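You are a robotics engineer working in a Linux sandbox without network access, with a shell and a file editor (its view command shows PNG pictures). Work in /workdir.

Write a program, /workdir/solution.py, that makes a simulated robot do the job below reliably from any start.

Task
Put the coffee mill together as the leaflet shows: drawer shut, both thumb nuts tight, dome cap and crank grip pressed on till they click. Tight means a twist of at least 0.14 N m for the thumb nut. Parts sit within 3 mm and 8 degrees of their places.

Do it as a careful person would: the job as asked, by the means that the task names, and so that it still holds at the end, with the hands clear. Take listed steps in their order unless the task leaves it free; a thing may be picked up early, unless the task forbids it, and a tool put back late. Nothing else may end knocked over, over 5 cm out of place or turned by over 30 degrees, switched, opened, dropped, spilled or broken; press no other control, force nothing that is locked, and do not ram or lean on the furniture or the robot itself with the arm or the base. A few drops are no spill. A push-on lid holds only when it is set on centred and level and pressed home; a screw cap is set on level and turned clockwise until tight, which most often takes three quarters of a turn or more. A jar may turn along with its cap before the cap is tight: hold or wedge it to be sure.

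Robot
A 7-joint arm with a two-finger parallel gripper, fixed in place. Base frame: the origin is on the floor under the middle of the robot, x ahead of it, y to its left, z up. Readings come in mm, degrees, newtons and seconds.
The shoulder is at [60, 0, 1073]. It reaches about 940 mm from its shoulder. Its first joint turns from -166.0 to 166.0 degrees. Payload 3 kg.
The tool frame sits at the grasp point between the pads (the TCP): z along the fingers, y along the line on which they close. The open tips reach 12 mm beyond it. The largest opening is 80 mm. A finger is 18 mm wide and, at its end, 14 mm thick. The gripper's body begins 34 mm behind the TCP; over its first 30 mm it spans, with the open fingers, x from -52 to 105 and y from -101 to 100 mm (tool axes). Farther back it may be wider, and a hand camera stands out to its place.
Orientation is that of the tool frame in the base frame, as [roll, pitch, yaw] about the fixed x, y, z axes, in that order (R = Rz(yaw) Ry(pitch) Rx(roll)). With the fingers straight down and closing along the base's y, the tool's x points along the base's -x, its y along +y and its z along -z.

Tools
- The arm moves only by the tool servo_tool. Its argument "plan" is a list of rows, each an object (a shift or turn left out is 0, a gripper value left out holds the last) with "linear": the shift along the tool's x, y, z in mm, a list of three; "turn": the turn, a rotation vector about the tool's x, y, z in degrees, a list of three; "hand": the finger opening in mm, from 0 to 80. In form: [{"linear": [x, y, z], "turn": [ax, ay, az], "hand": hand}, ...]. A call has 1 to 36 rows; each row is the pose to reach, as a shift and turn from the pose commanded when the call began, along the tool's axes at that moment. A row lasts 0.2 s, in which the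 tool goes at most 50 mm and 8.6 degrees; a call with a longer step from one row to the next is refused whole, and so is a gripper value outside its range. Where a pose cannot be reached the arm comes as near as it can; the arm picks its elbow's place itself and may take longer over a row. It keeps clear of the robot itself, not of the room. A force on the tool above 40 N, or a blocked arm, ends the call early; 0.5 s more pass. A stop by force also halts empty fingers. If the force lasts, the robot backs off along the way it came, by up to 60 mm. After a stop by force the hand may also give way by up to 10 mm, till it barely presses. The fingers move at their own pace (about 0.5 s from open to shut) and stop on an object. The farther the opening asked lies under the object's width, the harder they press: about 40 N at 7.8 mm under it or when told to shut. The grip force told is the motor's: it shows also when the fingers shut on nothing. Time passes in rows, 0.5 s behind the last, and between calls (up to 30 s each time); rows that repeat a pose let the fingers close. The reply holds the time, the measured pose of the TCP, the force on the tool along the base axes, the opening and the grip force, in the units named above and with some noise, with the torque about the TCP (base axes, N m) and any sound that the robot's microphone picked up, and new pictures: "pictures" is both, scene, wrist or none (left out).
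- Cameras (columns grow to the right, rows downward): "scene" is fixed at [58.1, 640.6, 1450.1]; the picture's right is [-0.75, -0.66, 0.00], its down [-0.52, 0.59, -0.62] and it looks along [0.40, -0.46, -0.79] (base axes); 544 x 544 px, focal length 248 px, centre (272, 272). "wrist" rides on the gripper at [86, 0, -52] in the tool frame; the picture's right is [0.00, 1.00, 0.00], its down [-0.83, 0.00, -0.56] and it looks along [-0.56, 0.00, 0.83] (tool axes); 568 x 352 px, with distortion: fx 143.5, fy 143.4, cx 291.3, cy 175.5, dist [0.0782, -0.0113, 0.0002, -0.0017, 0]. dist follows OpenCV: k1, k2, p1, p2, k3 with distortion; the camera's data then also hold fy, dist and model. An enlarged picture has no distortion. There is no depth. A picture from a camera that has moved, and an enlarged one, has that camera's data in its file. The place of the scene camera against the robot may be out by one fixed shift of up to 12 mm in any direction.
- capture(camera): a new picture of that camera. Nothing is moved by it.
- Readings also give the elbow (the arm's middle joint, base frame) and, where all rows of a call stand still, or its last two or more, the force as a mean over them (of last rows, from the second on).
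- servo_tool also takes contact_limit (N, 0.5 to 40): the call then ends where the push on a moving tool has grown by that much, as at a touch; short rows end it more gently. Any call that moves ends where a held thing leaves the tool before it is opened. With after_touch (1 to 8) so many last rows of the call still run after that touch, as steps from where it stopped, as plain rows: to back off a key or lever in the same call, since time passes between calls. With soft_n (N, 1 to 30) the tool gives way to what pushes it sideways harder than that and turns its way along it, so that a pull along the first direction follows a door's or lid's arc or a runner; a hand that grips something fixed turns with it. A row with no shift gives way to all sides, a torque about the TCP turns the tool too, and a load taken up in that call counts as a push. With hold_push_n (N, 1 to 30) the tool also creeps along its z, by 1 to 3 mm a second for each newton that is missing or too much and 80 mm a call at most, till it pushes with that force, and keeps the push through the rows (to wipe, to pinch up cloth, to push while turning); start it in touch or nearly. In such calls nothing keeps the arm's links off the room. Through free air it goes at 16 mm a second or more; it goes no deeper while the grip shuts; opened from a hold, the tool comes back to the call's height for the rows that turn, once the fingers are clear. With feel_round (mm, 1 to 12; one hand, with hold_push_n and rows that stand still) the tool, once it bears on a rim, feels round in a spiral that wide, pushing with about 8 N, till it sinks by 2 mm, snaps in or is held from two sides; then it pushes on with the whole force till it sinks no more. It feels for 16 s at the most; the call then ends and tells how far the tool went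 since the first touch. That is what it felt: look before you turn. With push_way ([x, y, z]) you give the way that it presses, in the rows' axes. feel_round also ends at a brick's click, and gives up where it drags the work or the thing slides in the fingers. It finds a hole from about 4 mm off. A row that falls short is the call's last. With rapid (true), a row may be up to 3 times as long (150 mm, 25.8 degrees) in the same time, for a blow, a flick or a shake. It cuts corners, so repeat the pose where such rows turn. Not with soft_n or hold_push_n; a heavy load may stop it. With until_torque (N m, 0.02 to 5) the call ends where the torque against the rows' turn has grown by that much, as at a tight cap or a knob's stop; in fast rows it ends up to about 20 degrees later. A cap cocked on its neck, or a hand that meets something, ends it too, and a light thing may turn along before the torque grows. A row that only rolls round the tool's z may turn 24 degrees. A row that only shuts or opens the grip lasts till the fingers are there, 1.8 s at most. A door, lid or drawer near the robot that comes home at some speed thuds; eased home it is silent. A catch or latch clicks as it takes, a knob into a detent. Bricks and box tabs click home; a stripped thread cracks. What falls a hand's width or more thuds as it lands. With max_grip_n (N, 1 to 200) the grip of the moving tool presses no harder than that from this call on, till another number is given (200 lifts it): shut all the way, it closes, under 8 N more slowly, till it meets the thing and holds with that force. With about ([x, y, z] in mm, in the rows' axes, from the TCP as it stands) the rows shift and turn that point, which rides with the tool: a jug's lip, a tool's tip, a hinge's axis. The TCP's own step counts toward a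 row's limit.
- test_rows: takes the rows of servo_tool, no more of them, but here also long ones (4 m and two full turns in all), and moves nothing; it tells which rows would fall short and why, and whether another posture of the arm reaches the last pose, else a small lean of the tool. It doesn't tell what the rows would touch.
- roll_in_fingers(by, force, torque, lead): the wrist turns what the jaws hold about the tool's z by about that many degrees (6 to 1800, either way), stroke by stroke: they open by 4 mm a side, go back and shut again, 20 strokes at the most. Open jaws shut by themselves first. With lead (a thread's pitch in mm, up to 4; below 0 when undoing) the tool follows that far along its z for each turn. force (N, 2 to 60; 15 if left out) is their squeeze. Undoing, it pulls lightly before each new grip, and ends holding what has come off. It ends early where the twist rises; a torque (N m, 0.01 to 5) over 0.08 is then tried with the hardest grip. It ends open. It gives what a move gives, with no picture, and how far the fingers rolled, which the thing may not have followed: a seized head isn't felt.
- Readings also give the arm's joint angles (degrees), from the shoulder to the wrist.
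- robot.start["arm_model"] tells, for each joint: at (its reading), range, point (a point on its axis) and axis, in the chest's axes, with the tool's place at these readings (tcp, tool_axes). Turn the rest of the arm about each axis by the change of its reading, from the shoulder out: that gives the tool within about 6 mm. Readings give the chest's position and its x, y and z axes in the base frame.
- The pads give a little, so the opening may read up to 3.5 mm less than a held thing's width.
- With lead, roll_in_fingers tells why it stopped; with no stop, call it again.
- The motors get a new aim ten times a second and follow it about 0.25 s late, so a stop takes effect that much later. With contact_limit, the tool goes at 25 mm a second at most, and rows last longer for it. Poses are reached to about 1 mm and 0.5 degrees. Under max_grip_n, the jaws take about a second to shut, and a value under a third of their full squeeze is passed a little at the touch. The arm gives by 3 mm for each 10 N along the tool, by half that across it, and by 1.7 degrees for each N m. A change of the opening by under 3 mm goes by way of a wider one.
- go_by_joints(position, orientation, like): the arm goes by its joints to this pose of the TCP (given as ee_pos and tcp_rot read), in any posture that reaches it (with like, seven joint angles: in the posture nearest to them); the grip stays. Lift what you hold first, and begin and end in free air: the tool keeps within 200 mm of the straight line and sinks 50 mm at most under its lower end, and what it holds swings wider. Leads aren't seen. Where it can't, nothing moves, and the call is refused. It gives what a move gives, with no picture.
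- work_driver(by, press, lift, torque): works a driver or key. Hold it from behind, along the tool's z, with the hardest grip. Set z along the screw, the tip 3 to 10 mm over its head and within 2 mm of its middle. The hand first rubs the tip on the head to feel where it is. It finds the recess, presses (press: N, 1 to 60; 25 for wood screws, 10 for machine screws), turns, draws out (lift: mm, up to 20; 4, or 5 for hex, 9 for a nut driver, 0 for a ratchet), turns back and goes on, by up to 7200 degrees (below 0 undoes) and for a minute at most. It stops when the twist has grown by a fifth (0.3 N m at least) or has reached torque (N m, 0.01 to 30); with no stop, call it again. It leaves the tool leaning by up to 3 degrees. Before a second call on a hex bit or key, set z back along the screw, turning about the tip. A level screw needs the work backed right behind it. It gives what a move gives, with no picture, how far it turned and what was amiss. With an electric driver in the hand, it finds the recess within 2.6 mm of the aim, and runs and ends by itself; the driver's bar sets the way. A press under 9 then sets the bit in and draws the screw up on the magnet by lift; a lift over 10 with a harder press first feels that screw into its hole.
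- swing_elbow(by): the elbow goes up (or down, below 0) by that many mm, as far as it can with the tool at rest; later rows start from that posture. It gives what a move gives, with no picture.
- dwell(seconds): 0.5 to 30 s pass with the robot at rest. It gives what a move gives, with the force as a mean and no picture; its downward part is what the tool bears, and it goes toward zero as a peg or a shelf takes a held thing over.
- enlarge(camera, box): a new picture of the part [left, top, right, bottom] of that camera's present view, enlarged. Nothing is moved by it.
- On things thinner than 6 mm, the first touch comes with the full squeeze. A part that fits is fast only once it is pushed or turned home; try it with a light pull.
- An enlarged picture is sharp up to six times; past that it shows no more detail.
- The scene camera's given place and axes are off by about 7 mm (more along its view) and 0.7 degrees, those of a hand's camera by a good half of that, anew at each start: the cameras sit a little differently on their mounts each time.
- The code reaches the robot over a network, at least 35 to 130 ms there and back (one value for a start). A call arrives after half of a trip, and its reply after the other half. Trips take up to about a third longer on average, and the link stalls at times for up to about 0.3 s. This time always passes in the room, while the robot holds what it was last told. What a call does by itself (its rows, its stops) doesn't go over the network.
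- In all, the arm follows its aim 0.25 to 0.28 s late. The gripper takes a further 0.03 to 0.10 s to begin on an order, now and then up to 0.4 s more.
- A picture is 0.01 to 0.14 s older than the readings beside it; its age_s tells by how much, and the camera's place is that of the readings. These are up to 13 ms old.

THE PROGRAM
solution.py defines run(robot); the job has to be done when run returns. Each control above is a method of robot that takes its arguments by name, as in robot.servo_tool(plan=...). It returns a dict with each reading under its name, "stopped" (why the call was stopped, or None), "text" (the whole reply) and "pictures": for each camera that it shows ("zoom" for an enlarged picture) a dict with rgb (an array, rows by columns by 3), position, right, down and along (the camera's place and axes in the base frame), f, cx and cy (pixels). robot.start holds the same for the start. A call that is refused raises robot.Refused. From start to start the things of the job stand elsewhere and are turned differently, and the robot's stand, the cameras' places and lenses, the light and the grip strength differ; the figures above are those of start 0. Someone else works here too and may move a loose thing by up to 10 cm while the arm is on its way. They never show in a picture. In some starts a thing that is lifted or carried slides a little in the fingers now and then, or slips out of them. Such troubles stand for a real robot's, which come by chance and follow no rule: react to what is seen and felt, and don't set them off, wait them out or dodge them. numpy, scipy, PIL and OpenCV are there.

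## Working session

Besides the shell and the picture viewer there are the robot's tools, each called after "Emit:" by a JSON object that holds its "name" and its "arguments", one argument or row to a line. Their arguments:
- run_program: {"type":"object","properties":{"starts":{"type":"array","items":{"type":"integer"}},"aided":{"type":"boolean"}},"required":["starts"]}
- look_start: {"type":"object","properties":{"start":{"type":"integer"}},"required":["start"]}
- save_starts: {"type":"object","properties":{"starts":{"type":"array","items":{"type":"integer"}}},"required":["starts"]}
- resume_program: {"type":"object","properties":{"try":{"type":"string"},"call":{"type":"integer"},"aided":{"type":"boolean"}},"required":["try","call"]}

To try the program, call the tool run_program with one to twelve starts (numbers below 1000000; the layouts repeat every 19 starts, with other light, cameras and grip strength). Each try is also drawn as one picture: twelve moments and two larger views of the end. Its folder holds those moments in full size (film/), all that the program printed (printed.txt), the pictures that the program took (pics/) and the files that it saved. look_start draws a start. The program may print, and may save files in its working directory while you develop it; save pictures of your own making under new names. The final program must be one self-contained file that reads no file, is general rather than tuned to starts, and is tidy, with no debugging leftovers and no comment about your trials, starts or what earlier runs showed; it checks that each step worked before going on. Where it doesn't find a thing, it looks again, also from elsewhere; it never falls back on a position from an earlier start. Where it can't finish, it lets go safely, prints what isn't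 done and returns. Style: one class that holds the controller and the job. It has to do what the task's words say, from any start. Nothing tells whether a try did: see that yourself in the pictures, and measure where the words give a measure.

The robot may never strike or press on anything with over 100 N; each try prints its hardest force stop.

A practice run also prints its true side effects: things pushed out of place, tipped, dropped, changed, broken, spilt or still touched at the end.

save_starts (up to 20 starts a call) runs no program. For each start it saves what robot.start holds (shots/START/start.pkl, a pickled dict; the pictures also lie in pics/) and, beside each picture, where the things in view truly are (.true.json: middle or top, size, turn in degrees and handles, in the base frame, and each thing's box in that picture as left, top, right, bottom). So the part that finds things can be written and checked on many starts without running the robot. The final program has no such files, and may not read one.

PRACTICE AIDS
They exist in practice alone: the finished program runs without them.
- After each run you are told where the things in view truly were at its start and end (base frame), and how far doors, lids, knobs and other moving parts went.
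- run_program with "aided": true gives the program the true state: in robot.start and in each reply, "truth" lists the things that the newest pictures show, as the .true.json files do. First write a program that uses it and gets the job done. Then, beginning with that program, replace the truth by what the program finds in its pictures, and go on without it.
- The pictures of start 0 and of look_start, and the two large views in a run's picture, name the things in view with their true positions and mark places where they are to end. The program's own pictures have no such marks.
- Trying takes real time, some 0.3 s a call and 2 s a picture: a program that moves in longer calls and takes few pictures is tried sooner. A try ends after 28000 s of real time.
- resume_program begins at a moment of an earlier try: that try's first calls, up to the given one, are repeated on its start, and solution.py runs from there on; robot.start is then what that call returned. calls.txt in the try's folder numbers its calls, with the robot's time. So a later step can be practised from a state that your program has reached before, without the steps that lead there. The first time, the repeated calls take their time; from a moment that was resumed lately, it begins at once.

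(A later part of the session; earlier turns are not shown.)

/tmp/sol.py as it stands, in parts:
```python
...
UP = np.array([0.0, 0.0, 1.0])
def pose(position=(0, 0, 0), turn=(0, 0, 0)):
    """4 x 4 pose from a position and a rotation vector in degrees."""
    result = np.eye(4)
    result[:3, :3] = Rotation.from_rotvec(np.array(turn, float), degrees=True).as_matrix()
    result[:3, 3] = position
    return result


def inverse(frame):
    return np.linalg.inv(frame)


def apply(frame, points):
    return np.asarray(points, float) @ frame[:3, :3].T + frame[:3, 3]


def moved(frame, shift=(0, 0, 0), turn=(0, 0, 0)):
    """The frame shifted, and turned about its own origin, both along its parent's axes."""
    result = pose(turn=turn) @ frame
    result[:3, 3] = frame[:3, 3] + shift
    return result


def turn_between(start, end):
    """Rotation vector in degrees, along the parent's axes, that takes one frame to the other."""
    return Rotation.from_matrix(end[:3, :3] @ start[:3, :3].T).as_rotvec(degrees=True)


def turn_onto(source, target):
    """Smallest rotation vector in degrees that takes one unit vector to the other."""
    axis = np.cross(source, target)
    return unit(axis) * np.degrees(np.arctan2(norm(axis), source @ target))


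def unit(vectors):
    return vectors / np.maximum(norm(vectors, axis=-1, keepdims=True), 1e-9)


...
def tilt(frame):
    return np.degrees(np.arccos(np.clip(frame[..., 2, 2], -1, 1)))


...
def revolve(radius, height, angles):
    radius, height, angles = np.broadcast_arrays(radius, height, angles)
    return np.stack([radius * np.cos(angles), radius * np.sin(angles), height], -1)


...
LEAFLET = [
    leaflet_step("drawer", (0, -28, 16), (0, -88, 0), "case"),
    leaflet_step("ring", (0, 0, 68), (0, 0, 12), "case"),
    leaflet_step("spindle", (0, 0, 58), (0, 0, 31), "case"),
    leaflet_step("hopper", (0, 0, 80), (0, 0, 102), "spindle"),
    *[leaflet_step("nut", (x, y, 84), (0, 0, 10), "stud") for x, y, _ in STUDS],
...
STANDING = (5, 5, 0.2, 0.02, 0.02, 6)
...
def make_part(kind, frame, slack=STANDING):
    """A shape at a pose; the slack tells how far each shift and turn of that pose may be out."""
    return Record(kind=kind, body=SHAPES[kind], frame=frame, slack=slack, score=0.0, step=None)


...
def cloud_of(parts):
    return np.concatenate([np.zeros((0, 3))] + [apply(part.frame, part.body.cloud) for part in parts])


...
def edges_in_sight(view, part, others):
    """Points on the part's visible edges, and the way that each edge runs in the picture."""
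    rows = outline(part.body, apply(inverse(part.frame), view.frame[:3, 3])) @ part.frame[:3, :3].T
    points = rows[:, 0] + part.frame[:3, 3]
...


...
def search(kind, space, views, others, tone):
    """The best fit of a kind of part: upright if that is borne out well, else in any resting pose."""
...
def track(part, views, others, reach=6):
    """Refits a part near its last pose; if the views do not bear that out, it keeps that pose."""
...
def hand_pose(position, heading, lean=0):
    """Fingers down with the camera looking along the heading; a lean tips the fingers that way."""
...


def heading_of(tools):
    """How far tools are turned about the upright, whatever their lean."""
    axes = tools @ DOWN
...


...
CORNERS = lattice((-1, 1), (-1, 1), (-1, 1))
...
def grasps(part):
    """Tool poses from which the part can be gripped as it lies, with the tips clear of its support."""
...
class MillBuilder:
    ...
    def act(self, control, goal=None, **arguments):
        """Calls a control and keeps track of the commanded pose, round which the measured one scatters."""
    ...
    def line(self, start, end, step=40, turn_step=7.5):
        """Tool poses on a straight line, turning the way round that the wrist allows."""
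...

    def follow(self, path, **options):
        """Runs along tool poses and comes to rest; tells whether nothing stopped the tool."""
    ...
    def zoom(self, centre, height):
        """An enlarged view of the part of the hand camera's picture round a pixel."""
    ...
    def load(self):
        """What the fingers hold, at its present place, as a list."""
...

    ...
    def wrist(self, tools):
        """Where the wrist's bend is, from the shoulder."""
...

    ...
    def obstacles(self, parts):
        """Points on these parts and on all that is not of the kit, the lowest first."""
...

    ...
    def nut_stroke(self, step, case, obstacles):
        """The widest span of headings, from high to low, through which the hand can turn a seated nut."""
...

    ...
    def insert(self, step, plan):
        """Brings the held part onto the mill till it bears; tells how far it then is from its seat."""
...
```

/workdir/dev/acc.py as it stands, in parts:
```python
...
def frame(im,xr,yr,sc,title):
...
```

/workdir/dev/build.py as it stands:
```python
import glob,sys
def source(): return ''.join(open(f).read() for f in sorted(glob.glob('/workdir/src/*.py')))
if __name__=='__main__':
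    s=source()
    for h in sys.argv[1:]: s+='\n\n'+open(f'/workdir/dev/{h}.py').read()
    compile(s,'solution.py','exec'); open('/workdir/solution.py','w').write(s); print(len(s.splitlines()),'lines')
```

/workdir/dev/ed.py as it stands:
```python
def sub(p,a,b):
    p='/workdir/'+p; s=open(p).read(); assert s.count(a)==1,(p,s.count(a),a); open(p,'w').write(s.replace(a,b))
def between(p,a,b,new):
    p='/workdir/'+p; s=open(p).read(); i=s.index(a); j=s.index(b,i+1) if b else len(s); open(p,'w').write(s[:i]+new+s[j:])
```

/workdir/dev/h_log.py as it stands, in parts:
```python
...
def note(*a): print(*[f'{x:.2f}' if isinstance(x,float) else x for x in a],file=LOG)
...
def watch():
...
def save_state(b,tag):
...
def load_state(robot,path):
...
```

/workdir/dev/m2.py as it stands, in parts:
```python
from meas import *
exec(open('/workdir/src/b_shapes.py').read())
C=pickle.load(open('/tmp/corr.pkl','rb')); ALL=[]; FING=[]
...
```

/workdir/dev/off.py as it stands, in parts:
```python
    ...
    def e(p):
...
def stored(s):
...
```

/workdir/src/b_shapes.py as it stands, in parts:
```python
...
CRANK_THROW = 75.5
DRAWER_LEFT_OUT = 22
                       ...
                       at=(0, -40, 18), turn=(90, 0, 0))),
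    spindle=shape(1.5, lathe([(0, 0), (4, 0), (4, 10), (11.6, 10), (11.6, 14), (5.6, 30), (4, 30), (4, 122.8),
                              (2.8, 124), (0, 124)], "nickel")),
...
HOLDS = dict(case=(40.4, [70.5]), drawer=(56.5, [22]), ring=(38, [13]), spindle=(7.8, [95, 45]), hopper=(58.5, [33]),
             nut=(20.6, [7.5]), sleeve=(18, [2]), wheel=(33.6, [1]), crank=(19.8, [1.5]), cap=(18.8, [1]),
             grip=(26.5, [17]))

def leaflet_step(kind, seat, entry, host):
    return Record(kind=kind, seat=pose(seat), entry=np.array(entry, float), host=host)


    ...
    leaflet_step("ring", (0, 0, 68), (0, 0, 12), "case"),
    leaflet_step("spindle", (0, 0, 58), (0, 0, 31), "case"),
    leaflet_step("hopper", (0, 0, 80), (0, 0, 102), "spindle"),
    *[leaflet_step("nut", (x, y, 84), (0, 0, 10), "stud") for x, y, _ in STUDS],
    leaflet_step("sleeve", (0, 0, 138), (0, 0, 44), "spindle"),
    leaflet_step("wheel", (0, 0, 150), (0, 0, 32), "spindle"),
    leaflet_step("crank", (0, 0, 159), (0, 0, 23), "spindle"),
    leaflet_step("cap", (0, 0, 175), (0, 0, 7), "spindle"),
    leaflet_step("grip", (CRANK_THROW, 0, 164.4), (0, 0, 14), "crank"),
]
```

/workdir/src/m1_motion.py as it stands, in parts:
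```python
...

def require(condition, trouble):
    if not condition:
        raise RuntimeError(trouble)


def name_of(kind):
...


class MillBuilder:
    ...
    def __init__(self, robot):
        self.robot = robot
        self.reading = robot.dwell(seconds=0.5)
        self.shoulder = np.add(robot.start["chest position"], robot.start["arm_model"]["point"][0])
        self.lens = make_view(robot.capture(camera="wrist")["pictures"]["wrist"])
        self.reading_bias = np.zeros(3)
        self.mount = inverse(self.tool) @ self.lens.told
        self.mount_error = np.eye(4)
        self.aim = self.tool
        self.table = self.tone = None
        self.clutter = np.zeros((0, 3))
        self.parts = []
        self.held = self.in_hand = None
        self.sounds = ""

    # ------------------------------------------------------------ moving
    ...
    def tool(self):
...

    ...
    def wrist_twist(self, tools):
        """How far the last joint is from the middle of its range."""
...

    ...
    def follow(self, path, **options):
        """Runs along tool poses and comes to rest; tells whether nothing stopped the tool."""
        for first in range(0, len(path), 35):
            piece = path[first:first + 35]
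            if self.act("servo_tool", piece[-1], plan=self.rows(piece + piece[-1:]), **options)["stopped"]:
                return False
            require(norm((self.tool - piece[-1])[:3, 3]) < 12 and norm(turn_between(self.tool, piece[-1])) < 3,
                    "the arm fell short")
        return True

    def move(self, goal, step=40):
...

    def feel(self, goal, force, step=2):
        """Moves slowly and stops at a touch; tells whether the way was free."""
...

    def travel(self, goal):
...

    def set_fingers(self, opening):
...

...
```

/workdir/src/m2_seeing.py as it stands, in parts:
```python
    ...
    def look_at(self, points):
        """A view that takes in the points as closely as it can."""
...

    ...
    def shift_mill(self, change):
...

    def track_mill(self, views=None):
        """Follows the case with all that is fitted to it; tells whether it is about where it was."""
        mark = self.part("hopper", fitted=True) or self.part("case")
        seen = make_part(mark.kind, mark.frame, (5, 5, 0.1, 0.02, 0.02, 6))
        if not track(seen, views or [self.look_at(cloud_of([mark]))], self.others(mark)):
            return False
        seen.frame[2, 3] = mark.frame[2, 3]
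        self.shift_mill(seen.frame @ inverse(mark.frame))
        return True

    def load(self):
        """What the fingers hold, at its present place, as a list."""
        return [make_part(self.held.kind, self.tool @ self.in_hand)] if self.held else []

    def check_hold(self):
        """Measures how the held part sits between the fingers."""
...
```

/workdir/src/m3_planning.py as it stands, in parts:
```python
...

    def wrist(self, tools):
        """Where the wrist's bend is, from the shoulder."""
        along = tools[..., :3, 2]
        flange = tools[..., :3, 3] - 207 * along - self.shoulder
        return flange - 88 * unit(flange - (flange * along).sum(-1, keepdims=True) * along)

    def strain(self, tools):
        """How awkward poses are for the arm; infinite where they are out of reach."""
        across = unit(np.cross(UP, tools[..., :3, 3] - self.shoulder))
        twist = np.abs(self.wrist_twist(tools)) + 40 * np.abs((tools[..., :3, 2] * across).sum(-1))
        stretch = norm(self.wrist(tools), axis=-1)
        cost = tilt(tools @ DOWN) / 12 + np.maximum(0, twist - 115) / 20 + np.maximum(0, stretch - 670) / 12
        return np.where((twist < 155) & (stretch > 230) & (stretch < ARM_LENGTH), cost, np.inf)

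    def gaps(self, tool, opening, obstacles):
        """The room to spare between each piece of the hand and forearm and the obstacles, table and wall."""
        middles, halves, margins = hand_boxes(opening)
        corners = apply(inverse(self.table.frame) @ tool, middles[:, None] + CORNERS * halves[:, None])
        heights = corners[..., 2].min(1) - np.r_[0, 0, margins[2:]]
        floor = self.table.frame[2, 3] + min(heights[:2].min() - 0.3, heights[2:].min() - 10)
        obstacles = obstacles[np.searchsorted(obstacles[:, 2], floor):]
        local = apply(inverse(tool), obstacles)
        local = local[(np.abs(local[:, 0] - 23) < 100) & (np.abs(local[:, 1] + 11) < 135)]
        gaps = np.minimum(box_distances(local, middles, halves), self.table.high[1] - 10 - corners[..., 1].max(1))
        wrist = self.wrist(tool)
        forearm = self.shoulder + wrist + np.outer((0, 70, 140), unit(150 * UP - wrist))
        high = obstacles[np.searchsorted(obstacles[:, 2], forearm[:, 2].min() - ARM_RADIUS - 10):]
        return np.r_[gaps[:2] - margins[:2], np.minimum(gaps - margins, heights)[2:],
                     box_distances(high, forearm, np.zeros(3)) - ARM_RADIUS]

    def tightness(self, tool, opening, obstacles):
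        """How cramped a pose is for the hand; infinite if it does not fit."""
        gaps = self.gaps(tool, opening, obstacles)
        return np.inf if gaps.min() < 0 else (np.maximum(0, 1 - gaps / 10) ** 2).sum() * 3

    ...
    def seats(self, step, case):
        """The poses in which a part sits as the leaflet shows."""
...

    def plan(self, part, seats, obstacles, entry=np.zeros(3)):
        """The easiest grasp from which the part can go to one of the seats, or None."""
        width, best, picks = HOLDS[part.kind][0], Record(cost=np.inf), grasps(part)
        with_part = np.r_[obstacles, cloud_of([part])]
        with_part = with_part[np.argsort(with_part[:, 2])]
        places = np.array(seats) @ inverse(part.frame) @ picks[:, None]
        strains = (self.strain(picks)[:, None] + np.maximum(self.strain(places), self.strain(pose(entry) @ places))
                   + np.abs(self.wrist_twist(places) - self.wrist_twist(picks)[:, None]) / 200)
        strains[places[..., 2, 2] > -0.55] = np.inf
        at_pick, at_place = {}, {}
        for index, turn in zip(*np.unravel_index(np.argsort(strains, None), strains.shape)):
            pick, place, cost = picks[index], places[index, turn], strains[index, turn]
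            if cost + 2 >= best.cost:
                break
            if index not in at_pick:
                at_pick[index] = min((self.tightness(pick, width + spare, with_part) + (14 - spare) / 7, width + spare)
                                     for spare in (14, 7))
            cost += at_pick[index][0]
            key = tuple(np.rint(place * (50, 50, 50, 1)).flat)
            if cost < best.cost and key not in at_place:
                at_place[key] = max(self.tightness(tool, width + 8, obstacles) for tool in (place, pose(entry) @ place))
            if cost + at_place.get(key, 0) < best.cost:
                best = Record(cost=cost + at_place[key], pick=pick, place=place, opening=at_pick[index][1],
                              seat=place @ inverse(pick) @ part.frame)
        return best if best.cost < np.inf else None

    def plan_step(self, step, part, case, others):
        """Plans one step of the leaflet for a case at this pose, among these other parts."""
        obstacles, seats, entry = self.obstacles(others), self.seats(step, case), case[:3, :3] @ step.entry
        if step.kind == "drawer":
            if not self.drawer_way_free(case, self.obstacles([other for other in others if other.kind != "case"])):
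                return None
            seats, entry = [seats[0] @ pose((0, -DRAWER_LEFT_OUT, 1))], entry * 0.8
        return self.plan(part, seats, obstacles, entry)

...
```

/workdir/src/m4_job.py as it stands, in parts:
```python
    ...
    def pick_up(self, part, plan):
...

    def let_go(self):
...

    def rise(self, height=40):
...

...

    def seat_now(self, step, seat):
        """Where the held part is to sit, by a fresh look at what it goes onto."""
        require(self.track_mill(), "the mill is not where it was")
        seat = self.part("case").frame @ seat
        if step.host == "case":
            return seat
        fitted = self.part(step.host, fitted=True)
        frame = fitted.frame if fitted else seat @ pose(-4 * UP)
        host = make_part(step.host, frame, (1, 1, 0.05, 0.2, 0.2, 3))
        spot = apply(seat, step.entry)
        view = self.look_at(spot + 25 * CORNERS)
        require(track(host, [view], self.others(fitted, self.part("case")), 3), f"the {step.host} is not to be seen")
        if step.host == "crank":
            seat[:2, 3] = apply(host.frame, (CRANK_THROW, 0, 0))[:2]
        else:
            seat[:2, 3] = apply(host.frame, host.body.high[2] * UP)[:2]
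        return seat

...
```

View /tmp/a.png

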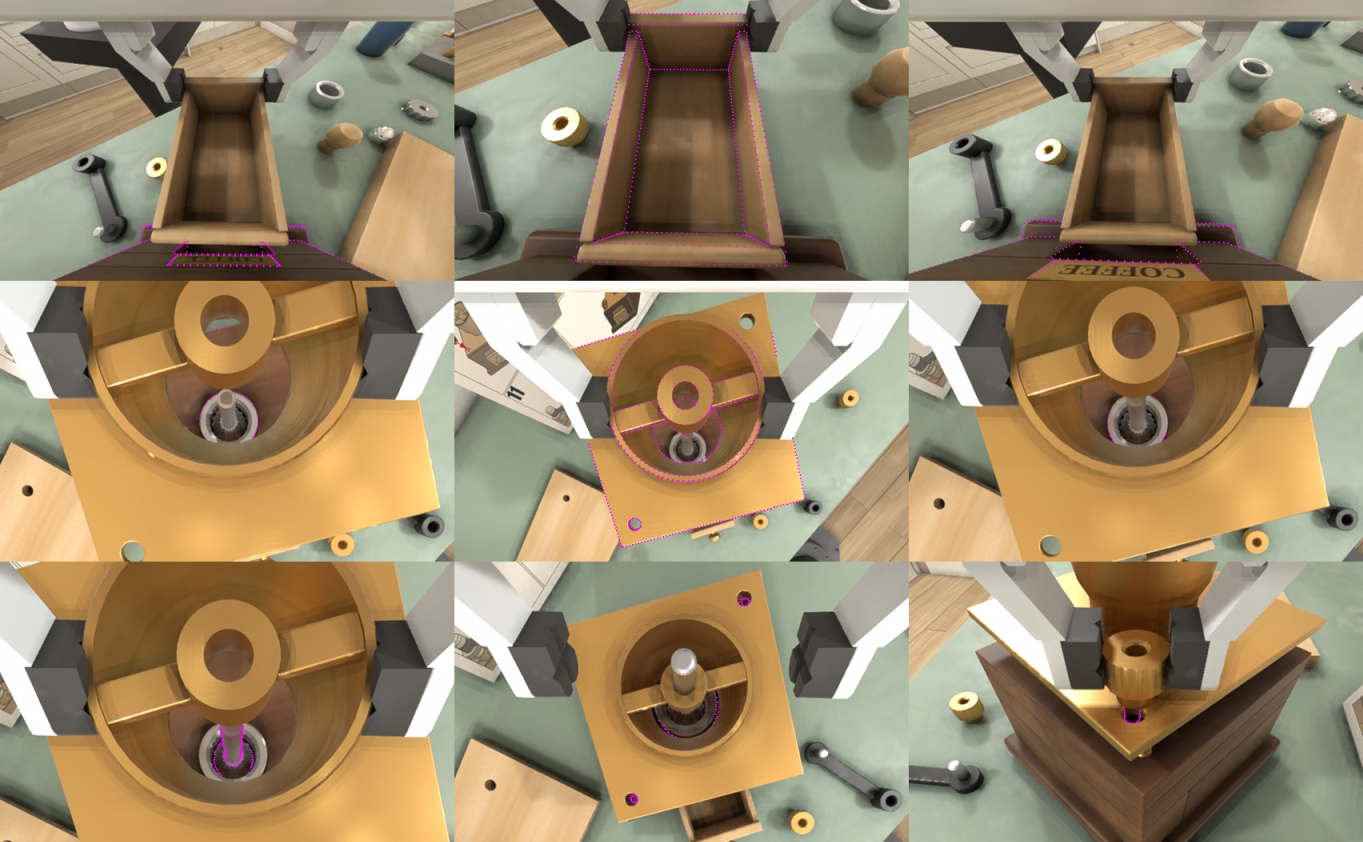

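```bash
cd /workdir && cat >> dev/lib.py <<'E'

def fk(am,q):
    P=np.array(am['point']+[am['tcp']])+[0,0,1073]; A=np.array(am['axis']); R=np.array(am['tool_axes']).T
    for i in range(7):
        r=Rotation.from_rotvec(unit(A[i])*(q[i]-am['at'][i]),degrees=True).as_matrix(); P[i:]=(P[i:]-P[i])@r.T+P[i]; A[i:]=A[i:]@r.T; R=r@R
    return P,A,pose(P[7],Rotation.from_matrix(R).as_rotvec(degrees=True))
E
cat > /tmp/t.py <<'E'
import sys,re; sys.path.insert(0,'/workdir/dev')
from off import *
am=pickle.load(open('/workdir/shots/2/start.pkl','rb'))['arm_model']; b=stored(2)
P,A,T=fk(am,[23,50,-17,87,-18,73,-39]); tip=np.array([656,197,923]); print(P,T,b.wrist(T)+b.shoulder)
print('tip in link5',(tip-P[4])@np.array([np.cross(A[5],A[4]),A[5],A[4]]).T, A[5])
for r in ('015_start2','015_start9'):
  out=[]
  for l in open(f'/workdir/runs/{r}/log.txt'):
    m=re.search(r' q ((?:-?\d+ ){7})',l)
    if m:
        q=list(map(int,m[1].split())); P,A,T=fk(am,q); w=unit(P[4]-P[0]); e=P[3]-P[0]; e=unit(e-e@w*w)
        out.append(round(np.degrees(np.arcsin(e@unit(np.cross(UP,w))))))
  print(out[::3])
E
python3 /tmp/t.py
```

```text
[[  60.      0.   1073.  ]
 [  60.      0.   1073.  ]
 [ 282.79   94.62 1276.13]
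 [ 338.97   92.19 1215.72]
 [ 669.1   111.83 1003.76]
 [ 669.1   111.83 1003.76]
 [ 707.78   65.86  878.92]
 [ 673.82    9.96  803.27]] [[ -0.41  -0.85  -0.34 673.82]
 [ -0.63   0.53  -0.56   9.96]
 [  0.65  -0.02  -0.76 803.27]
 [  0.     0.     0.     1.  ]] [663.99 125.08 996.26]
tip in link5 [  4.74 108.73  45.85] [-0.4   0.81 -0.42]
[0, 1, -7, -3, 0, 4, 4, 11, 10, 0, 1, 0, 0, 0, -1, -6, -8, -8, -1, -1, -1, 3, 3, 6, 8, 7, 13, 11, 2, -2, -2, 0, 0, 12]
[-1, -12, -27, -5, -1, -10, -11, -9, -8, -7, -8, -7, -10, -10, -11, -15, -20, -19, -17, -18, -16, -4, -4, -1, -2, -1, -2, -2, -2, -4, -4, -5, -4, -3, -3, -8]
```

```bash
cd /workdir && python3 - <<'E'
import sys; sys.path.insert(0,'/workdir/dev')
from ed import *
sub('src/b_shapes.py',"(4, 10), (11.6, 10), (11.6, 14)","(4, 9.3), (11.5, 9.3), (11.5, 14)")
sub('src/b_shapes.py','"spindle", (0, 0, 58), (0, 0, 31)','"spindle", (0, 0, 59), (0, 0, 30)')
for a,b in (("(0, 0, 102)","(0, 0, 103)"),("(0, 0, 44)","(0, 0, 45)"),("(0, 0, 32)","(0, 0, 33)"),("(0, 0, 23)","(0, 0, 24)"),("(0, 0, 7)","(0, 0, 8)")): sub('src/b_shapes.py',a,b)
sub('src/m3_planning.py','''    def wrist(self, tools):
        """Where the wrist's bend is, from the shoulder."""
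        along = tools[..., :3, 2]
        flange = tools[..., :3, 3] - 207 * along - self.shoulder
        return flange - 88 * unit(flange - (flange * along).sum(-1, keepdims=True) * along)
''','''    def wrist(self, tools, elbow=0):
        """Where the wrist's bend is, from the shoulder."""
        along = tools[..., :3, 2]
        flange = tools[..., :3, 3] - 207 * along - self.shoulder
        return flange - 88 * unit(flange - elbow - ((flange - elbow) * along).sum(-1, keepdims=True) * along)

    def forearm(self, tool):
        """Middles of balls round the forearm, which bulges to the left, with the elbow up."""
        reach = self.wrist(tool)
        upward = unit(np.cross(reach, np.cross(UP, reach)))
        elbow = 0.45 * reach + np.sqrt(max(0, 735 ** 2 - reach @ reach)) * 0.6 * upward
        wrist = self.wrist(tool, elbow)
        back = unit(elbow - wrist)
        ways = [back, unit(np.cross(tool[:3, 2], back))]
        return self.shoulder + wrist + np.array([(0, 0), (70, 0), (140, 20), (0, 78), (70, 60)]) @ ways
''')
sub('src/m3_planning.py','''        wrist = self.wrist(tool)
        forearm = self.shoulder + wrist + np.outer((0, 70, 140), unit(150 * UP - wrist))
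''','''        forearm = self.forearm(tool)
''')
sub('src/m3_planning.py','''        return np.where((twist < 155)''','''        for failed in self.shunned:
            cost = cost + 30 * (norm((tools - failed) * (1, 1, 1, 0.02), axis=(-2, -1)) < 0.8)
        return np.where((twist < 155)''')
sub('src/m3_planning.py','''return np.inf if gaps.min() < 0 else''','''return np.inf if gaps.min() < (-1.2 if self.held else 0) else''')
between('src/m3_planning.py','    def plan(self','    def plan_step','''    def plan(self, part, seats, obstacles, entry=np.zeros(3)):
        """The easiest grasp from which the part can go to one of the seats, or None; a held part keeps its grasp."""
        width, best = HOLDS[part.kind][0], Record(cost=np.inf)
        picks, at_pick, at_place = grasps(part), {}, {}
        if part is self.held:
            picks, at_pick = (part.frame @ inverse(self.in_hand))[None], {0: (0, 0)}
        with_part = np.r_[obstacles, cloud_of([part])]
        with_part = with_part[np.argsort(with_part[:, 2])]
        places = np.array(seats) @ inverse(part.frame) @ picks[:, None]
        strains = (self.strain(picks)[:, None] + np.maximum(self.strain(places), self.strain(pose(entry) @ places))
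                   + np.abs(self.wrist_twist(places) - self.wrist_twist(picks)[:, None]) / 200)
        strains[places[..., 2, 2] > -0.55] = np.inf
        for index, turn in zip(*np.unravel_index(np.argsort(strains, None), strains.shape)):
            pick, place, cost = picks[index], places[index, turn], strains[index, turn]
            if cost + 2 >= best.cost:
                break
            if index not in at_pick:
                at_pick[index] = min((self.tightness(pick, width + spare, with_part) + (14 - spare) / 7, width + spare)
                                     for spare in (14, 7))
            cost += at_pick[index][0]
            key = tuple(np.rint(place * (50, 50, 50, 1)).flat)
            if cost < best.cost and key not in at_place:
                at_place[key] = max(self.tightness(tool, width + 8, obstacles) for tool in (place, pose(entry) @ place))
            if cost + at_place.get(key, 0) < best.cost:
                best = Record(cost=cost + at_place[key], part=part, pick=pick, place=place,
                              opening=at_pick[index][1], seat=place @ inverse(pick) @ part.frame)
        return best if best.cost < np.inf else None

''')
sub('src/m1_motion.py','''        self.sounds = ""
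''','''        self.shunned = []
        self.sounds = ""
''')
between('src/m2_seeing.py','    def track_mill','    def load','''    def track_mill(self, views=None):
        """Follows the case with all that is fitted to it; False if it is plainly not about where it was."""
        mark = self.part("hopper", fitted=True) or self.part("case")
        views, others = views or [self.look_at(cloud_of([mark]))], self.others(mark)
        if sum(len(edges_in_sight(view, mark, others)[0]) for view in views) < 60:
            return True
        seen = make_part(mark.kind, mark.frame, (5, 5, 0.1, 0.02, 0.02, 3))
        if not track(seen, views, others):
            return False
        seen.frame[2, 3] = mark.frame[2, 3]
        self.shift_mill(seen.frame @ inverse(mark.frame))
        return True

''')
between('src/m4_job.py','    def seat_now',None,'''    def host_offset(self, step, seat):
        """How far the tip of what a part goes onto stands off the line over that part's seat."""
        if step.host == "case":
            return np.zeros(3)
        fitted, spot = self.part(step.host, fitted=True), apply(seat, step.entry)
        host = make_part(step.host, fitted.frame if fitted else seat @ pose(-4 * UP), (1, 1, 0.05, 0.1, 0.1, 3))
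        require(track(host, [self.look_at(spot + 25 * CORNERS)], self.others(fitted, self.part("case")), 3),
                f"the {step.host} is not where it was")
        return (apply(host.frame, (CRANK_THROW * (step.host == "crank"), 0, host.body.high[2])) - spot) * (1, 1, 0)

    def advance(self, goal, way, force):
        """Feels its way to a pose, going on after a graze; tells how far short of it the tool stays."""
        short = np.inf
        while True:
            free = self.feel(goal, force, 1.5)
            before, short = short, (goal - self.tool)[:3, 3] @ way
            if free or short < 3 or before - short < 3:
                return short

    def insert(self, step, plan):
        """Brings the held part onto the mill till it bears."""
        case = self.part("case")
        seat, out = inverse(case.frame) @ plan.seat, case.frame[:3, :3] @ unit(step.entry)
        entry, force = (norm(step.entry), 5) if step.entry[2] else (norm(step.entry) - DRAWER_LEFT_OUT, 3)

        def tool_at(distance, offset=0):
            return pose(out * distance + offset) @ case.frame @ seat @ inverse(self.in_hand)

        self.travel(tool_at(entry + 10, 30 * UP))
        require(self.track_mill(), "the mill is not where it was")
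        self.check_hold()
        for peck in apply(pose(turn=turn_onto(UP, out)), PECKS):
            require(self.feel(tool_at(entry + 6), 12, 4), "something is in the way on the mill")
            self.check_hold()
            require(self.track_mill(), "the mill is not where it was")
            offset = self.host_offset(step, case.frame @ seat) * (step.kind != "hopper") + peck
            self.move(tool_at(entry + 3, offset))
            short = self.advance(tool_at(-2, offset), -out, force) - 2
            self.note("short", step.kind, short, offset)
            if short < step.proud + 5:
                return
        raise RuntimeError(f"the {name_of(step.kind)} does not go on")

    def shut_drawer(self):
        """Pushes the drawer's front home with a finger on each side of the knob."""
        case = self.part("case")
        inward = case.frame[:3, 1]
        self.move(moved(self.aim, -23 * inward), 5)
        self.set_fingers(28)
        self.advance(moved(self.aim, ((apply(case.frame, (0, -75, 0)) - self.aim[:3, 3]) @ inward) * inward), inward, 3)

    def fit_part(self, step):
        part = self.part(step.kind)
        plan = self.plan_step(step, part, self.part("case").frame, self.others(part))
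        self.pick_up(part, plan)
        self.insert(step, plan)
        if step.kind in ("cap", "grip"):
            self.press(step)
        if step.kind == "nut":
            self.tighten(step)
        self.let_go()
        if step.kind == "drawer":
            self.shut_drawer()
        self.rise(50)
        self.inspect(part, step)

    def inspect(self, part, step):
        require(self.track_mill(), "the mill is not where it was")
        seat = min(self.seats(step, self.part("case").frame), key=lambda seat: norm(turn_between(seat, part.frame)))
        part.frame, part.slack = seat, (0.5, 0.5, 3, 2, 2, 4) if step.entry[2] else STANDING
        seen = track(part, [self.look_at(cloud_of([part]))], self.others(part), 0.5)
        self.note("inspect", step.kind, seen, part.score, (inverse(seat) @ part.frame)[:3, 3], turn_between(seat, part.frame))
        part.frame, part.step = seat, step
''')
sub('src/b_shapes.py','''def leaflet_step(kind, seat, entry, host):
    return Record(kind=kind, seat=pose(seat), entry=np.array(entry, float), host=host)''','''def leaflet_step(kind, seat, entry, host, proud=0):
    return Record(kind=kind, seat=pose(seat), entry=np.array(entry, float), host=host, proud=proud)''')
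sub('src/b_shapes.py','"stud") for','"stud", 8) for')
sub('src/b_shapes.py','(0, 0, 8), "spindle")','(0, 0, 8), "spindle", 6)')
sub('src/b_shapes.py','(0, 0, 14), "crank")','(0, 0, 14), "crank", 12)')
sub('src/m1_motion.py','''

def require''','''
# Where to try a part again, beside its line, if it does not go on.
PECKS = np.r_[np.zeros((2, 3)), revolve(1.3, 0.0, np.radians([0, 180, 60, 240, 120, 300]))]


def require''')
E
python3 dev/build.py h_log h_a
```

```text
1496 lines
```

Emit:
{"name": "run_program", "arguments": {
  "starts": [2,9],
  "aided": true
}}

```text
start 2: the program ran to its end; ended at 82 s after 78 calls; force stops 0; side effects: cm case is still touched; picture: runs/016_start2/film.png
truly, at the start (base frame, mm): coffee mill case middle [616.0, 277.0, 787.0], turned -45.0 degrees; burr ring middle [336.0, 501.0, 750.0], turned 106.0 degrees; mill spindle middle [529.0, 399.0, 807.0], turned -47.0 degrees; bean hopper middle [669.0, 9.0, 769.0], turned -2.0 degrees; spindle sleeve middle [377.0, 318.0, 746.0], turned -50.0 degrees; setting wheel middle [312.0, 412.0, 744.0], turned -175.0 degrees; mill crank middle [477.0, 218.0, 750.0], turned 134.0 degrees; mill drawer middle [288.0, 301.0, 758.0], turned -160.0 degrees; thumb nut middle [538.0, 79.0, 749.0], turned 131.0 degrees; thumb nut middle [505.0, 134.0, 749.0], turned -139.0 degrees; dome cap middle [380.0, 238.0, 748.0], turned 36.0 degrees; crank grip middle [404.0, 162.0, 759.0], turned 102.0 degrees; parts block middle [469.0, 419.0, 747.0], turned -47.0 degrees
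truly, at the end (base frame, mm): coffee mill case middle [616.0, 277.0, 787.0], turned -45.0 degrees; burr ring middle [336.0, 501.0, 750.0], turned 106.0 degrees; mill spindle middle [529.0, 399.0, 807.0], turned -47.0 degrees; bean hopper middle [669.0, 9.0, 769.0], turned -2.0 degrees; setting wheel middle [312.0, 412.0, 744.0], turned -175.0 degrees; mill crank middle [477.0, 218.0, 750.0], turned 134.0 degrees; mill drawer middle [288.0, 301.0, 758.0], turned -160.0 degrees; crank grip middle [404.0, 162.0, 759.0], turned 102.0 degrees; leaflet middle [817.0, 296.0, 888.0], turned -44.0 degrees; parts block middle [469.0, 419.0, 747.0], turned -47.0 degrees
truly, parts that move: light switch rocker turns from -7 (shut) to 7 (open) degrees: 7 at the start, 7 to 7 on the way, 7 at the end
RuntimeError('the case left the fingers')

start 9: the program ran to its end; ended at 373 s after 283 calls; force stops 0; side effects: cm nut0 is still touched; picture: runs/016_start9/film.png
truly, at the start (base frame, mm): coffee mill case middle [516.0, 429.0, 787.0], turned -61.0 degrees; burr ring middle [264.0, 534.0, 750.0], turned 137.0 degrees; mill spindle middle [482.0, 606.0, 807.0], turned -35.0 degrees; bean hopper middle [644.0, 290.0, 769.0], turned 81.0 degrees; spindle sleeve middle [186.0, 497.0, 746.0], turned 96.0 degrees; setting wheel middle [264.0, 666.0, 744.0], turned 135.0 degrees; mill crank middle [444.0, 290.0, 750.0], turned 49.0 degrees; mill drawer middle [306.0, 407.0, 758.0], turned -123.0 degrees; thumb nut middle [558.0, 209.0, 749.0], turned -50.0 degrees; thumb nut middle [411.0, 340.0, 749.0], turned 173.0 degrees; dome cap middle [321.0, 592.0, 748.0], turned 82.0 degrees; crank grip middle [347.0, 525.0, 759.0], turned -66.0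 degrees
truly, at the end (base frame, mm): coffee mill case middle [516.0, 429.0, 787.0], turned -81.0 degrees; burr ring middle [516.0, 430.0, 818.0], turned 116.0 degrees; mill spindle middle [516.0, 430.0, 861.0], turned -41.0 degrees; bean hopper middle [516.0, 430.0, 849.0], turned 99.0 degrees; spindle sleeve middle [186.0, 497.0, 746.0], turned 96.0 degrees; setting wheel middle [264.0, 666.0, 744.0], turned 135.0 degrees; mill crank middle [444.0, 290.0, 750.0], turned 49.0 degrees; mill drawer middle [489.0, 425.0, 774.0], turned -81.0 degrees; thumb nut middle [568.0, 391.0, 839.0], turned -50.0 degrees; thumb nut middle [369.0, 416.0, 749.0], turned -180.0 degrees; dome cap middle [321.0, 592.0, 748.0], turned 82.0 degrees; crank grip middle [347.0, 525.0, 759.0], turned -66.0 degrees; leaflet middle [758.0, 482.0, 888.0], turned -45.0 degrees; parts block middle [420.0, 613.0, 747.0], turned -35.0 degrees
the thumb nut is not where it was
KeyError('stop')
```

```bash
cd /workdir && for s in 2 9; do sed -n '/STATE.*survey/,$p' runs/016_start$s/log.txt | grep -E "^[a-zA-Z]|row |HEARD|False|stud|track.*(spindle|case|hopper) 1" | sed 's/; the commanded.*got//; s/servo_tool//; s/.contact_limit.: //; s/ q [-0-9 ]*/ /' | cut -c1-170; echo; done
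```

```text
STATE 67 survey
   track 71 case 1 True 0.53 [-0.09 -0.13  0.01] [-0.  0. -0.]
   track 74 case 1 True 0.56 [-0.03 -0.04  0.04] [ 0.   -0.   -0.08]
  78  34  82.20 [644.9, 237.2, 832.6] F [-1.0, 0.0, -0.8] M 0.02 o 0.00 row 7: the held thing left the tool; the commanded pose is now the measured one 
Traceback (most recent call last):
RuntimeError: the case left the fingers

STATE 64 survey
   track 68 case 1 True 0.56 [-0.02 -0.17  0.27] [-0.    0.    0.04]
   track 71 case 1 True 0.54 [ 0.28 -0.04 -0.04] [-0.    0.   -0.11]
   track 79 case 1 True 0.61 [-0.62  1.1   0.14] [ 0.    0.   -0.03]
STATE 79 drawer
   track 94 case 1 True 0.47 [ 0.4  -0.38 -0.  ] [ 0.   -0.    0.14]
   track 98 case 1 True 0.42 [-0.34  0.41 -0.  ] [-0.    0.   -0.25]
  100  36 {3} 128.30 [382.0, 408.1, 792.0] F [0.0, -0.8, 0.5] M -0.04 o 56.50 row 13: TOUCH 
  101  36 {3} 130.90 [393.8, 409.8, 791.7] F [0.7, -0.5, 0.5] M 0.00 o 56.50 row 10: TOUCH 
  102  30 {3} 136.60 [427.0, 414.5, 792.1] F [0.4, -0.3, -1.0] M 0.01 o 56.50 row 25: TOUCH 
short drawer -2.72 [0. 0. 0.]
  107  20 {3} 148.00 [438.4, 417.0, 792.4] F [-0.5, -0.5, 0.1] M 0.04 o 28.20 row 20: TOUCH 
  108  4 {3} 149.40 [438.4, 417.1, 792.1] F [-0.9, -0.2, -0.5] M 0.02 o 28.20 row 3: TOUCH 
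   track 110 case 1 True 0.68 [ 0.23 -0.58 -0.  ] [0.   0.   0.04]
   track 111 drawer 1 False 0.00 [0. 0. 0.] [0. 0. 0.]
inspect drawer False 0.00 [ 0. -0.  0.] [0. 0. 0.]
STATE 111 ring
   track 127 case 1 True 0.66 [-0.2   0.5   0.01] [ 0.   -0.    0.03]
   track 131 case 1 True 0.59 [ 0.26 -0.3   0.05] [0.   0.   0.02]
  133  13 {5} 182.00 [515.8, 430.0, 833.6] F [-0.8, -0.5, 0.8] M -0.01 o 36.40 row 13: TOUCH 
short ring 0.63 [0. 0. 0.]
   track 136 case 1 True 0.64 [-0.26  0.21  0.03] [0. 0. 0.]
inspect ring True 0.89 [-0.08 -0.8   0.16] [0.12 0.36 0.  ]
STATE 137 spindle
   track 142 spindle 1 True 0.63 [-0.29 -0.29 -0.03] [ 0.  0. -0.]
   track 145 spindle 1 True 0.62 [-0.5  -0.41 -0.03] [0.   0.   0.04]
   track 152 case 1 True 0.62 [-0.12  0.02 -0.02] [-0.    0.    0.01]
   track 156 case 1 True 0.62 [ 0.03 -0.08 -0.02] [ 0. -0. -0.]
  158  25 {5} 216.20 [515.2, 430.6, 906.8] F [-1.0, -0.8, 0.8] M 0.00 o 7.50 row 25: TOUCH 
short spindle 0.62 [0. 0. 0.]
   track 161 case 1 True 0.63 [ 0.24  0.16 -0.03] [-0.    0.   -0.03]
   track 162 spindle 1 True 0.56 [-1.16  0.02  0.44] [-0.16  0.78  0.  ]
inspect spindle True 0.56 [0.75 0.88 0.44] [-0.16  0.78  0.  ]
STATE 162 hopper
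   track 166 hopper 1 True 0.77 [ 0.03 -0.17  0.19] [ 0.  0. -0.]
   track 169 hopper 1 True 0.80 [ 0.08 -0.16  0.08] [0.   0.   0.07]
   track 181 spindle 1 True 0.47 [0.21 0.44 0.  ] [0.01 0.02 0.01]
  185  3 {5} 267.80 [516.5, 430.7, 868.7] F [0.0, 0.6, -2.4] M 0.02 o 55.60 row 3: TOUCH 
short hopper 0.39 [0. 0. 0.]
   track 188 case 1 True 0.70 [-0.37 -0.03  0.01] [0.   0.   0.01]
   track 189 hopper 1 True 0.75 [0.55 0.95 0.01] [-0.    0.13  0.07]
inspect hopper True 0.75 [ 0.85 -0.7   0.01] [-0.    0.13  0.07]
STATE 189 nut
   track 194 nut 1 False 0.02 [0. 0. 0.] [0. 0. 0.]
   track 260 nut 48 False 0.01 [0. 0. 0.] [0. 0. 0.]
   track 275 hopper 1 True 0.78 [ 0.13 -0.11 -0.01] [ 0.    0.   -0.07]
   track 279 hopper 1 True 0.80 [-0.2   0.14  0.12] [0.   0.   0.07]
   track 280 stud 1 True 0.56 [-0.62 -1.21  0.  ] [ 0.  0. -0.]
  282  12 {5} 371.40 [568.4, 390.9, 850.6] F [0.4, -0.1, 0.2] M 0.02 o 19.70 row 9: TOUCH 
  283  7 {5} 372.80 [568.4, 390.9, 850.6] F [-0.3, 0.7, 0.6] M 0.02 o 19.80 row 4: TOUCH 
short nut 6.00 [-0.62 -1.21  0.  ]
STATE 283 nut on
Traceback (most recent call last):
RuntimeError: the thumb nut is not where it was
During handling of the above exception, another exception occurred:
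Traceback (most recent call last):
KeyError: 'stop'
```

```bash
cd /workdir && cat > dev/h_b.py <<'E'
def run(robot):
    watch(); b=load_state(robot,'/workdir/runs/016_start9/state_283.pkl'); step=LEAFLET[4]; case=b.part('case')
    nut=b.let_go(); H=b.nut_stroke(step,case.frame,b.obstacles(b.others(nut))); print(H[[0,-1]],heading_of(b.tool))
    spot=b.aim[:3,3].copy(); nut.slack=(.3,.3,3,1,1,5)
    for k in range(26):
        b.move(hand_pose(spot,H[0])); track(nut,[b.look_at(cloud_of([nut]))],b.others(nut),.5)
        t=min([t for t in b.robot.truth if t['name']=='thumb nut'],key=lambda t:norm(t['centre']-spot))
        spot[2]=nut.frame[2,3]+19.5; b.move(hand_pose(spot,H[0]))
        b.set_fingers(0); m0=b.reading['moment'][2]
        free=b.follow(b.line(b.aim,hand_pose(spot,H[-1]),40,8),until_torque=0.12)
        print(k,b.robot.n,(nut.frame-case.frame)[2,3].round(2),tilt(nut.frame).round(1),t['centre'][2],t['yaw'],'M',m0,b.reading['moment'][2],b.reading['ft_force'],b.reading['stopped'],b.reading.get('heard',''))
        if not free: save_state(b,'tight?'); break
        b.set_fingers(28)
    for k in range(6):
        print(heading_of(b.tool).round(1),np.mean([b.act('dwell',b.aim,seconds=.5)['moment'][2] for _ in range(4)]).round(3),b.sounds)
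        b.follow([moved(b.aim,turn=-1*UP)]*2)
E
python3 dev/build.py h_log h_b
```

```text
1500 lines
```

Emit:
{"name": "resume_program", "arguments": {
  "try": "016_start9",
  "call": 283,
  "aided": true
}}

```text
start 9: the program crashed; ended at 382 s after 3 calls; force stops 0; side effects: cm hopper is still touched; cm spindle is still touched; picture: runs/017_start9/film.png
truly, at the start (base frame, mm): coffee mill case middle [516.0, 429.0, 787.0], turned -61.0 degrees; burr ring middle [264.0, 534.0, 750.0], turned 137.0 degrees; mill spindle middle [482.0, 606.0, 807.0], turned -35.0 degrees; bean hopper middle [644.0, 290.0, 769.0], turned 81.0 degrees; spindle sleeve middle [186.0, 497.0, 746.0], turned 96.0 degrees; setting wheel middle [264.0, 666.0, 744.0], turned 135.0 degrees; mill crank middle [444.0, 290.0, 750.0], turned 49.0 degrees; mill drawer middle [306.0, 407.0, 758.0], turned -123.0 degrees; thumb nut middle [558.0, 209.0, 749.0], turned -50.0 degrees; thumb nut middle [411.0, 340.0, 749.0], turned 173.0 degrees; dome cap middle [321.0, 592.0, 748.0], turned 82.0 degrees; crank grip middle [347.0, 525.0, 759.0], turned -66.0 degrees
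truly, at the end (base frame, mm): coffee mill case middle [534.0, 332.0, 817.0], turned -17.0 degrees; mill spindle middle [579.0, 317.0, 874.0], turned -9.0 degrees; bean hopper middle [572.0, 319.0, 864.0], turned 163.0 degrees; spindle sleeve middle [186.0, 497.0, 746.0], turned 96.0 degrees; setting wheel middle [264.0, 666.0, 744.0], turned 135.0 degrees; mill crank middle [460.0, 263.0, 750.0], turned 3.0 degrees; thumb nut middle [613.0, 356.0, 828.0], turned 20.0 degrees; thumb nut middle [369.0, 416.0, 749.0], turned -180.0 degrees; dome cap middle [321.0, 592.0, 748.0], turned 82.0 degrees; crank grip middle [347.0, 525.0, 759.0], turned -66.0 degrees; leaflet middle [758.0, 482.0, 888.0], turned -45.0 degrees; parts block middle [420.0, 613.0, 747.0], turned -35.0 degrees
[189.49  99.49] -9.599999999999994
Traceback (most recent call last):
  File "solution.py", line 1490, in run
    b.move(hand_pose(spot,H[0])); track(nut,[b.look_at(cloud_of([nut]))],b.others(nut),.5)
    ~~~~~~^^^^^^^^^^^^^^^^^^^^^^
  File "solution.py", line 897, in move
    require(self.follow(self.line(self.aim, goal, step)), "the hand met something on its way")
            ~~~~~~~~~~~^^^^^^^^^^^^^^^^^^^^^^^^^^^^^^^^^
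  File "solution.py", line 892, in follow
    require(norm((self.tool - piece[-1])[:3, 3]) < 12 and norm(turn_between(self.tool, piece[-1])) < 3,
    ~~~~~~~^^^^^^^^^^^^^^^^^^^^^^^^^^^^^^^^^^^^^^^^^^^^^^^^^^^^^^^^^^^^^^^^^^^^^^^^^^^^^^^^^^^^^^^^^^^^
  File "solution.py", line 815, in require
    raise RuntimeError(trouble)
RuntimeError: the arm fell short
```

```bash
cd /workdir; sed -i 's/^    for k in range(26):/    b.rise(60); b.travel(hand_pose(spot+30*UP,H[0])); b.feel(hand_pose(spot,H[0]),4)\n&/' dev/h_b.py; python3 dev/build.py h_log h_b
```

```text
1501 lines
```

Emit:
{"name": "resume_program", "arguments": {
  "try": "016_start9",
  "call": 283,
  "aided": true
}}

```text
start 9: the program ran to its end; ended at 686 s after 179 calls; force stops 0; side effects: cm nut0 is still touched; picture: runs/018_start9/film.png
truly, at the start (base frame, mm): coffee mill case middle [516.0, 429.0, 787.0], turned -61.0 degrees; burr ring middle [264.0, 534.0, 750.0], turned 137.0 degrees; mill spindle middle [482.0, 606.0, 807.0], turned -35.0 degrees; bean hopper middle [644.0, 290.0, 769.0], turned 81.0 degrees; spindle sleeve middle [186.0, 497.0, 746.0], turned 96.0 degrees; setting wheel middle [264.0, 666.0, 744.0], turned 135.0 degrees; mill crank middle [444.0, 290.0, 750.0], turned 49.0 degrees; mill drawer middle [306.0, 407.0, 758.0], turned -123.0 degrees; thumb nut middle [558.0, 209.0, 749.0], turned -50.0 degrees; thumb nut middle [411.0, 340.0, 749.0], turned 173.0 degrees; dome cap middle [321.0, 592.0, 748.0], turned 82.0 degrees; crank grip middle [347.0, 525.0, 759.0], turned -66.0 degrees
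truly, at the end (base frame, mm): coffee mill case middle [517.0, 431.0, 787.0], turned -82.0 degrees; burr ring middle [518.0, 431.0, 818.0], turned 116.0 degrees; mill spindle middle [517.0, 431.0, 861.0], turned -42.0 degrees; bean hopper middle [518.0, 431.0, 849.0], turned 99.0 degrees; spindle sleeve middle [186.0, 497.0, 746.0], turned 96.0 degrees; setting wheel middle [264.0, 666.0, 744.0], turned 135.0 degrees; mill crank middle [444.0, 290.0, 750.0], turned 49.0 degrees; mill drawer middle [490.0, 428.0, 774.0], turned -82.0 degrees; thumb nut middle [569.0, 391.0, 833.0], turned -69.0 degrees; thumb nut middle [369.0, 416.0, 749.0], turned -180.0 degrees; dome cap middle [321.0, 592.0, 748.0], turned 82.0 degrees; crank grip middle [347.0, 525.0, 759.0], turned -66.0 degrees; leaflet middle [758.0, 482.0, 888.0], turned -45.0 degrees; parts block middle [420.0, 613.0, 747.0], turned -35.0 degrees
[189.49  99.49] -9.599999999999994
0 294 89.98 0.7 839.0 -50.0 M -0.04 0.02 [-0.4, 0.4, 0.6] None 
1 300 90.01 0.9 839.0 -140.0 M -0.02 0.02 [4.0, -1.9, 0.1] None 
2 306 89.87 0.9 838.0 129.0 M -0.01 -0.01 [3.2, -2.2, 0.5] None 
3 312 89.56 0.9 838.0 37.0 M -0.03 -0.03 [3.6, 0.6, -0.1] None 
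4 318 89.35 0.8 838.0 -54.0 M 0.0 -0.01 [1.0, -0.2, -2.0] None 
5 324 89.33 0.6 838.0 -145.0 M -0.01 0.01 [2.2, -3.1, -0.6] None 
6 330 88.95 0.3 837.0 123.0 M 0.0 -0.02 [4.9, 2.8, 0.9] None 
7 336 88.73 0.3 837.0 29.0 M 0.03 0.01 [4.3, 0.9, 0.2] None 
8 342 88.47 0.2 837.0 -62.0 M 0.01 -0.01 [1.8, -3.8, -0.2] None 
9 348 88.54 0.4 837.0 -153.0 M 0.02 0.0 [4.4, 1.3, -0.1] None 
10 354 88.15 0.3 836.0 117.0 M -0.02 0.0 [0.2, 4.1, -0.7] None 
11 360 88.33 0.6 836.0 26.0 M 0.0 0.04 [1.0, -3.6, 2.1] None 
12 366 87.93 0.5 836.0 -64.0 M -0.02 0.0 [2.7, 1.7, 0.7] None 
13 372 87.62 0.4 836.0 -154.0 M -0.01 -0.02 [-0.4, 4.2, 2.1] None 
14 378 87.11 0.3 835.0 115.0 M -0.02 0.0 [3.7, 3.1, -0.6] None 
15 384 86.86 0.3 835.0 24.0 M 0.03 0.0 [0.6, 1.5, -2.6] None 
16 390 87.13 1.2 835.0 -65.0 M -0.03 -0.05 [-0.5, -2.7, 0.6] None 
17 396 86.74 0.5 835.0 -155.0 M -0.03 -0.05 [5.7, -2.1, -0.3] None 
18 402 86.39 0.5 834.0 114.0 M 0.0 -0.03 [2.7, -2.1, 0.4] None 
19 408 86.04 0.5 834.0 24.0 M -0.01 0.02 [3.0, 0.5, 2.0] None 
20 414 85.75 0.5 834.0 -66.0 M -0.02 0.03 [4.7, 2.2, 1.2] None 
21 420 85.66 0.8 834.0 -156.0 M 0.01 0.02 [2.6, -2.3, 0.2] None 
22 426 85.49 0.8 833.0 114.0 M -0.01 -0.03 [-0.3, -2.1, 0.9] None 
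23 432 85.18 0.7 833.0 24.0 M 0.0 -0.1 [1.3, -0.6, 0.4] stopped in row 13: the torque grew by the amount asked; the commanded pose is now the measured one 
101.6 -0.002 
100.8 0.022 
99.8 -0.005 
98.9 0.03 
97.9 0.02 
97.0 0.04
```

```bash
cd /workdir && cat > dev/h_b.py <<'E'
def run(robot):
    watch(); b=load_state(robot,'/workdir/runs/016_start9/state_283.pkl'); b.held=None; b.aim=b.tool; T=b.tool
    def tr():
        b.zoom(b.lens.size/2,300); return [(t['name'][-4:],t['centre'],t['yaw']) for t in b.robot.truth if t['name'] in('thumb nut','coffee mill case') and t['centre'][2]>760]
    print(tr(),heading_of(T))
    for k in range(4):
        t0=b.reading['clock']; r=b.act('roll_in_fingers',by=60,lead=1,torque=.2); print(round(r['clock']-t0,1),heading_of(b.tool).round(),r['ee_pos'],r['opening'],r['stopped'],{k:r[k] for k in r if k in('fingers rolled','strokes','heard')},tr())
        if k==3: print(r['text'][:900])
        b.move(T)
    b.set_fingers(0)
    for k in range(14):
        b.follow([moved(b.aim,turn=-.7*UP)]*3); print(heading_of(b.tool).round(1),b.reading['moment'][2],b.reading['ft_force'],b.sounds,tr())
E
python3 dev/build.py h_log h_b
```

```text
1496 lines
```

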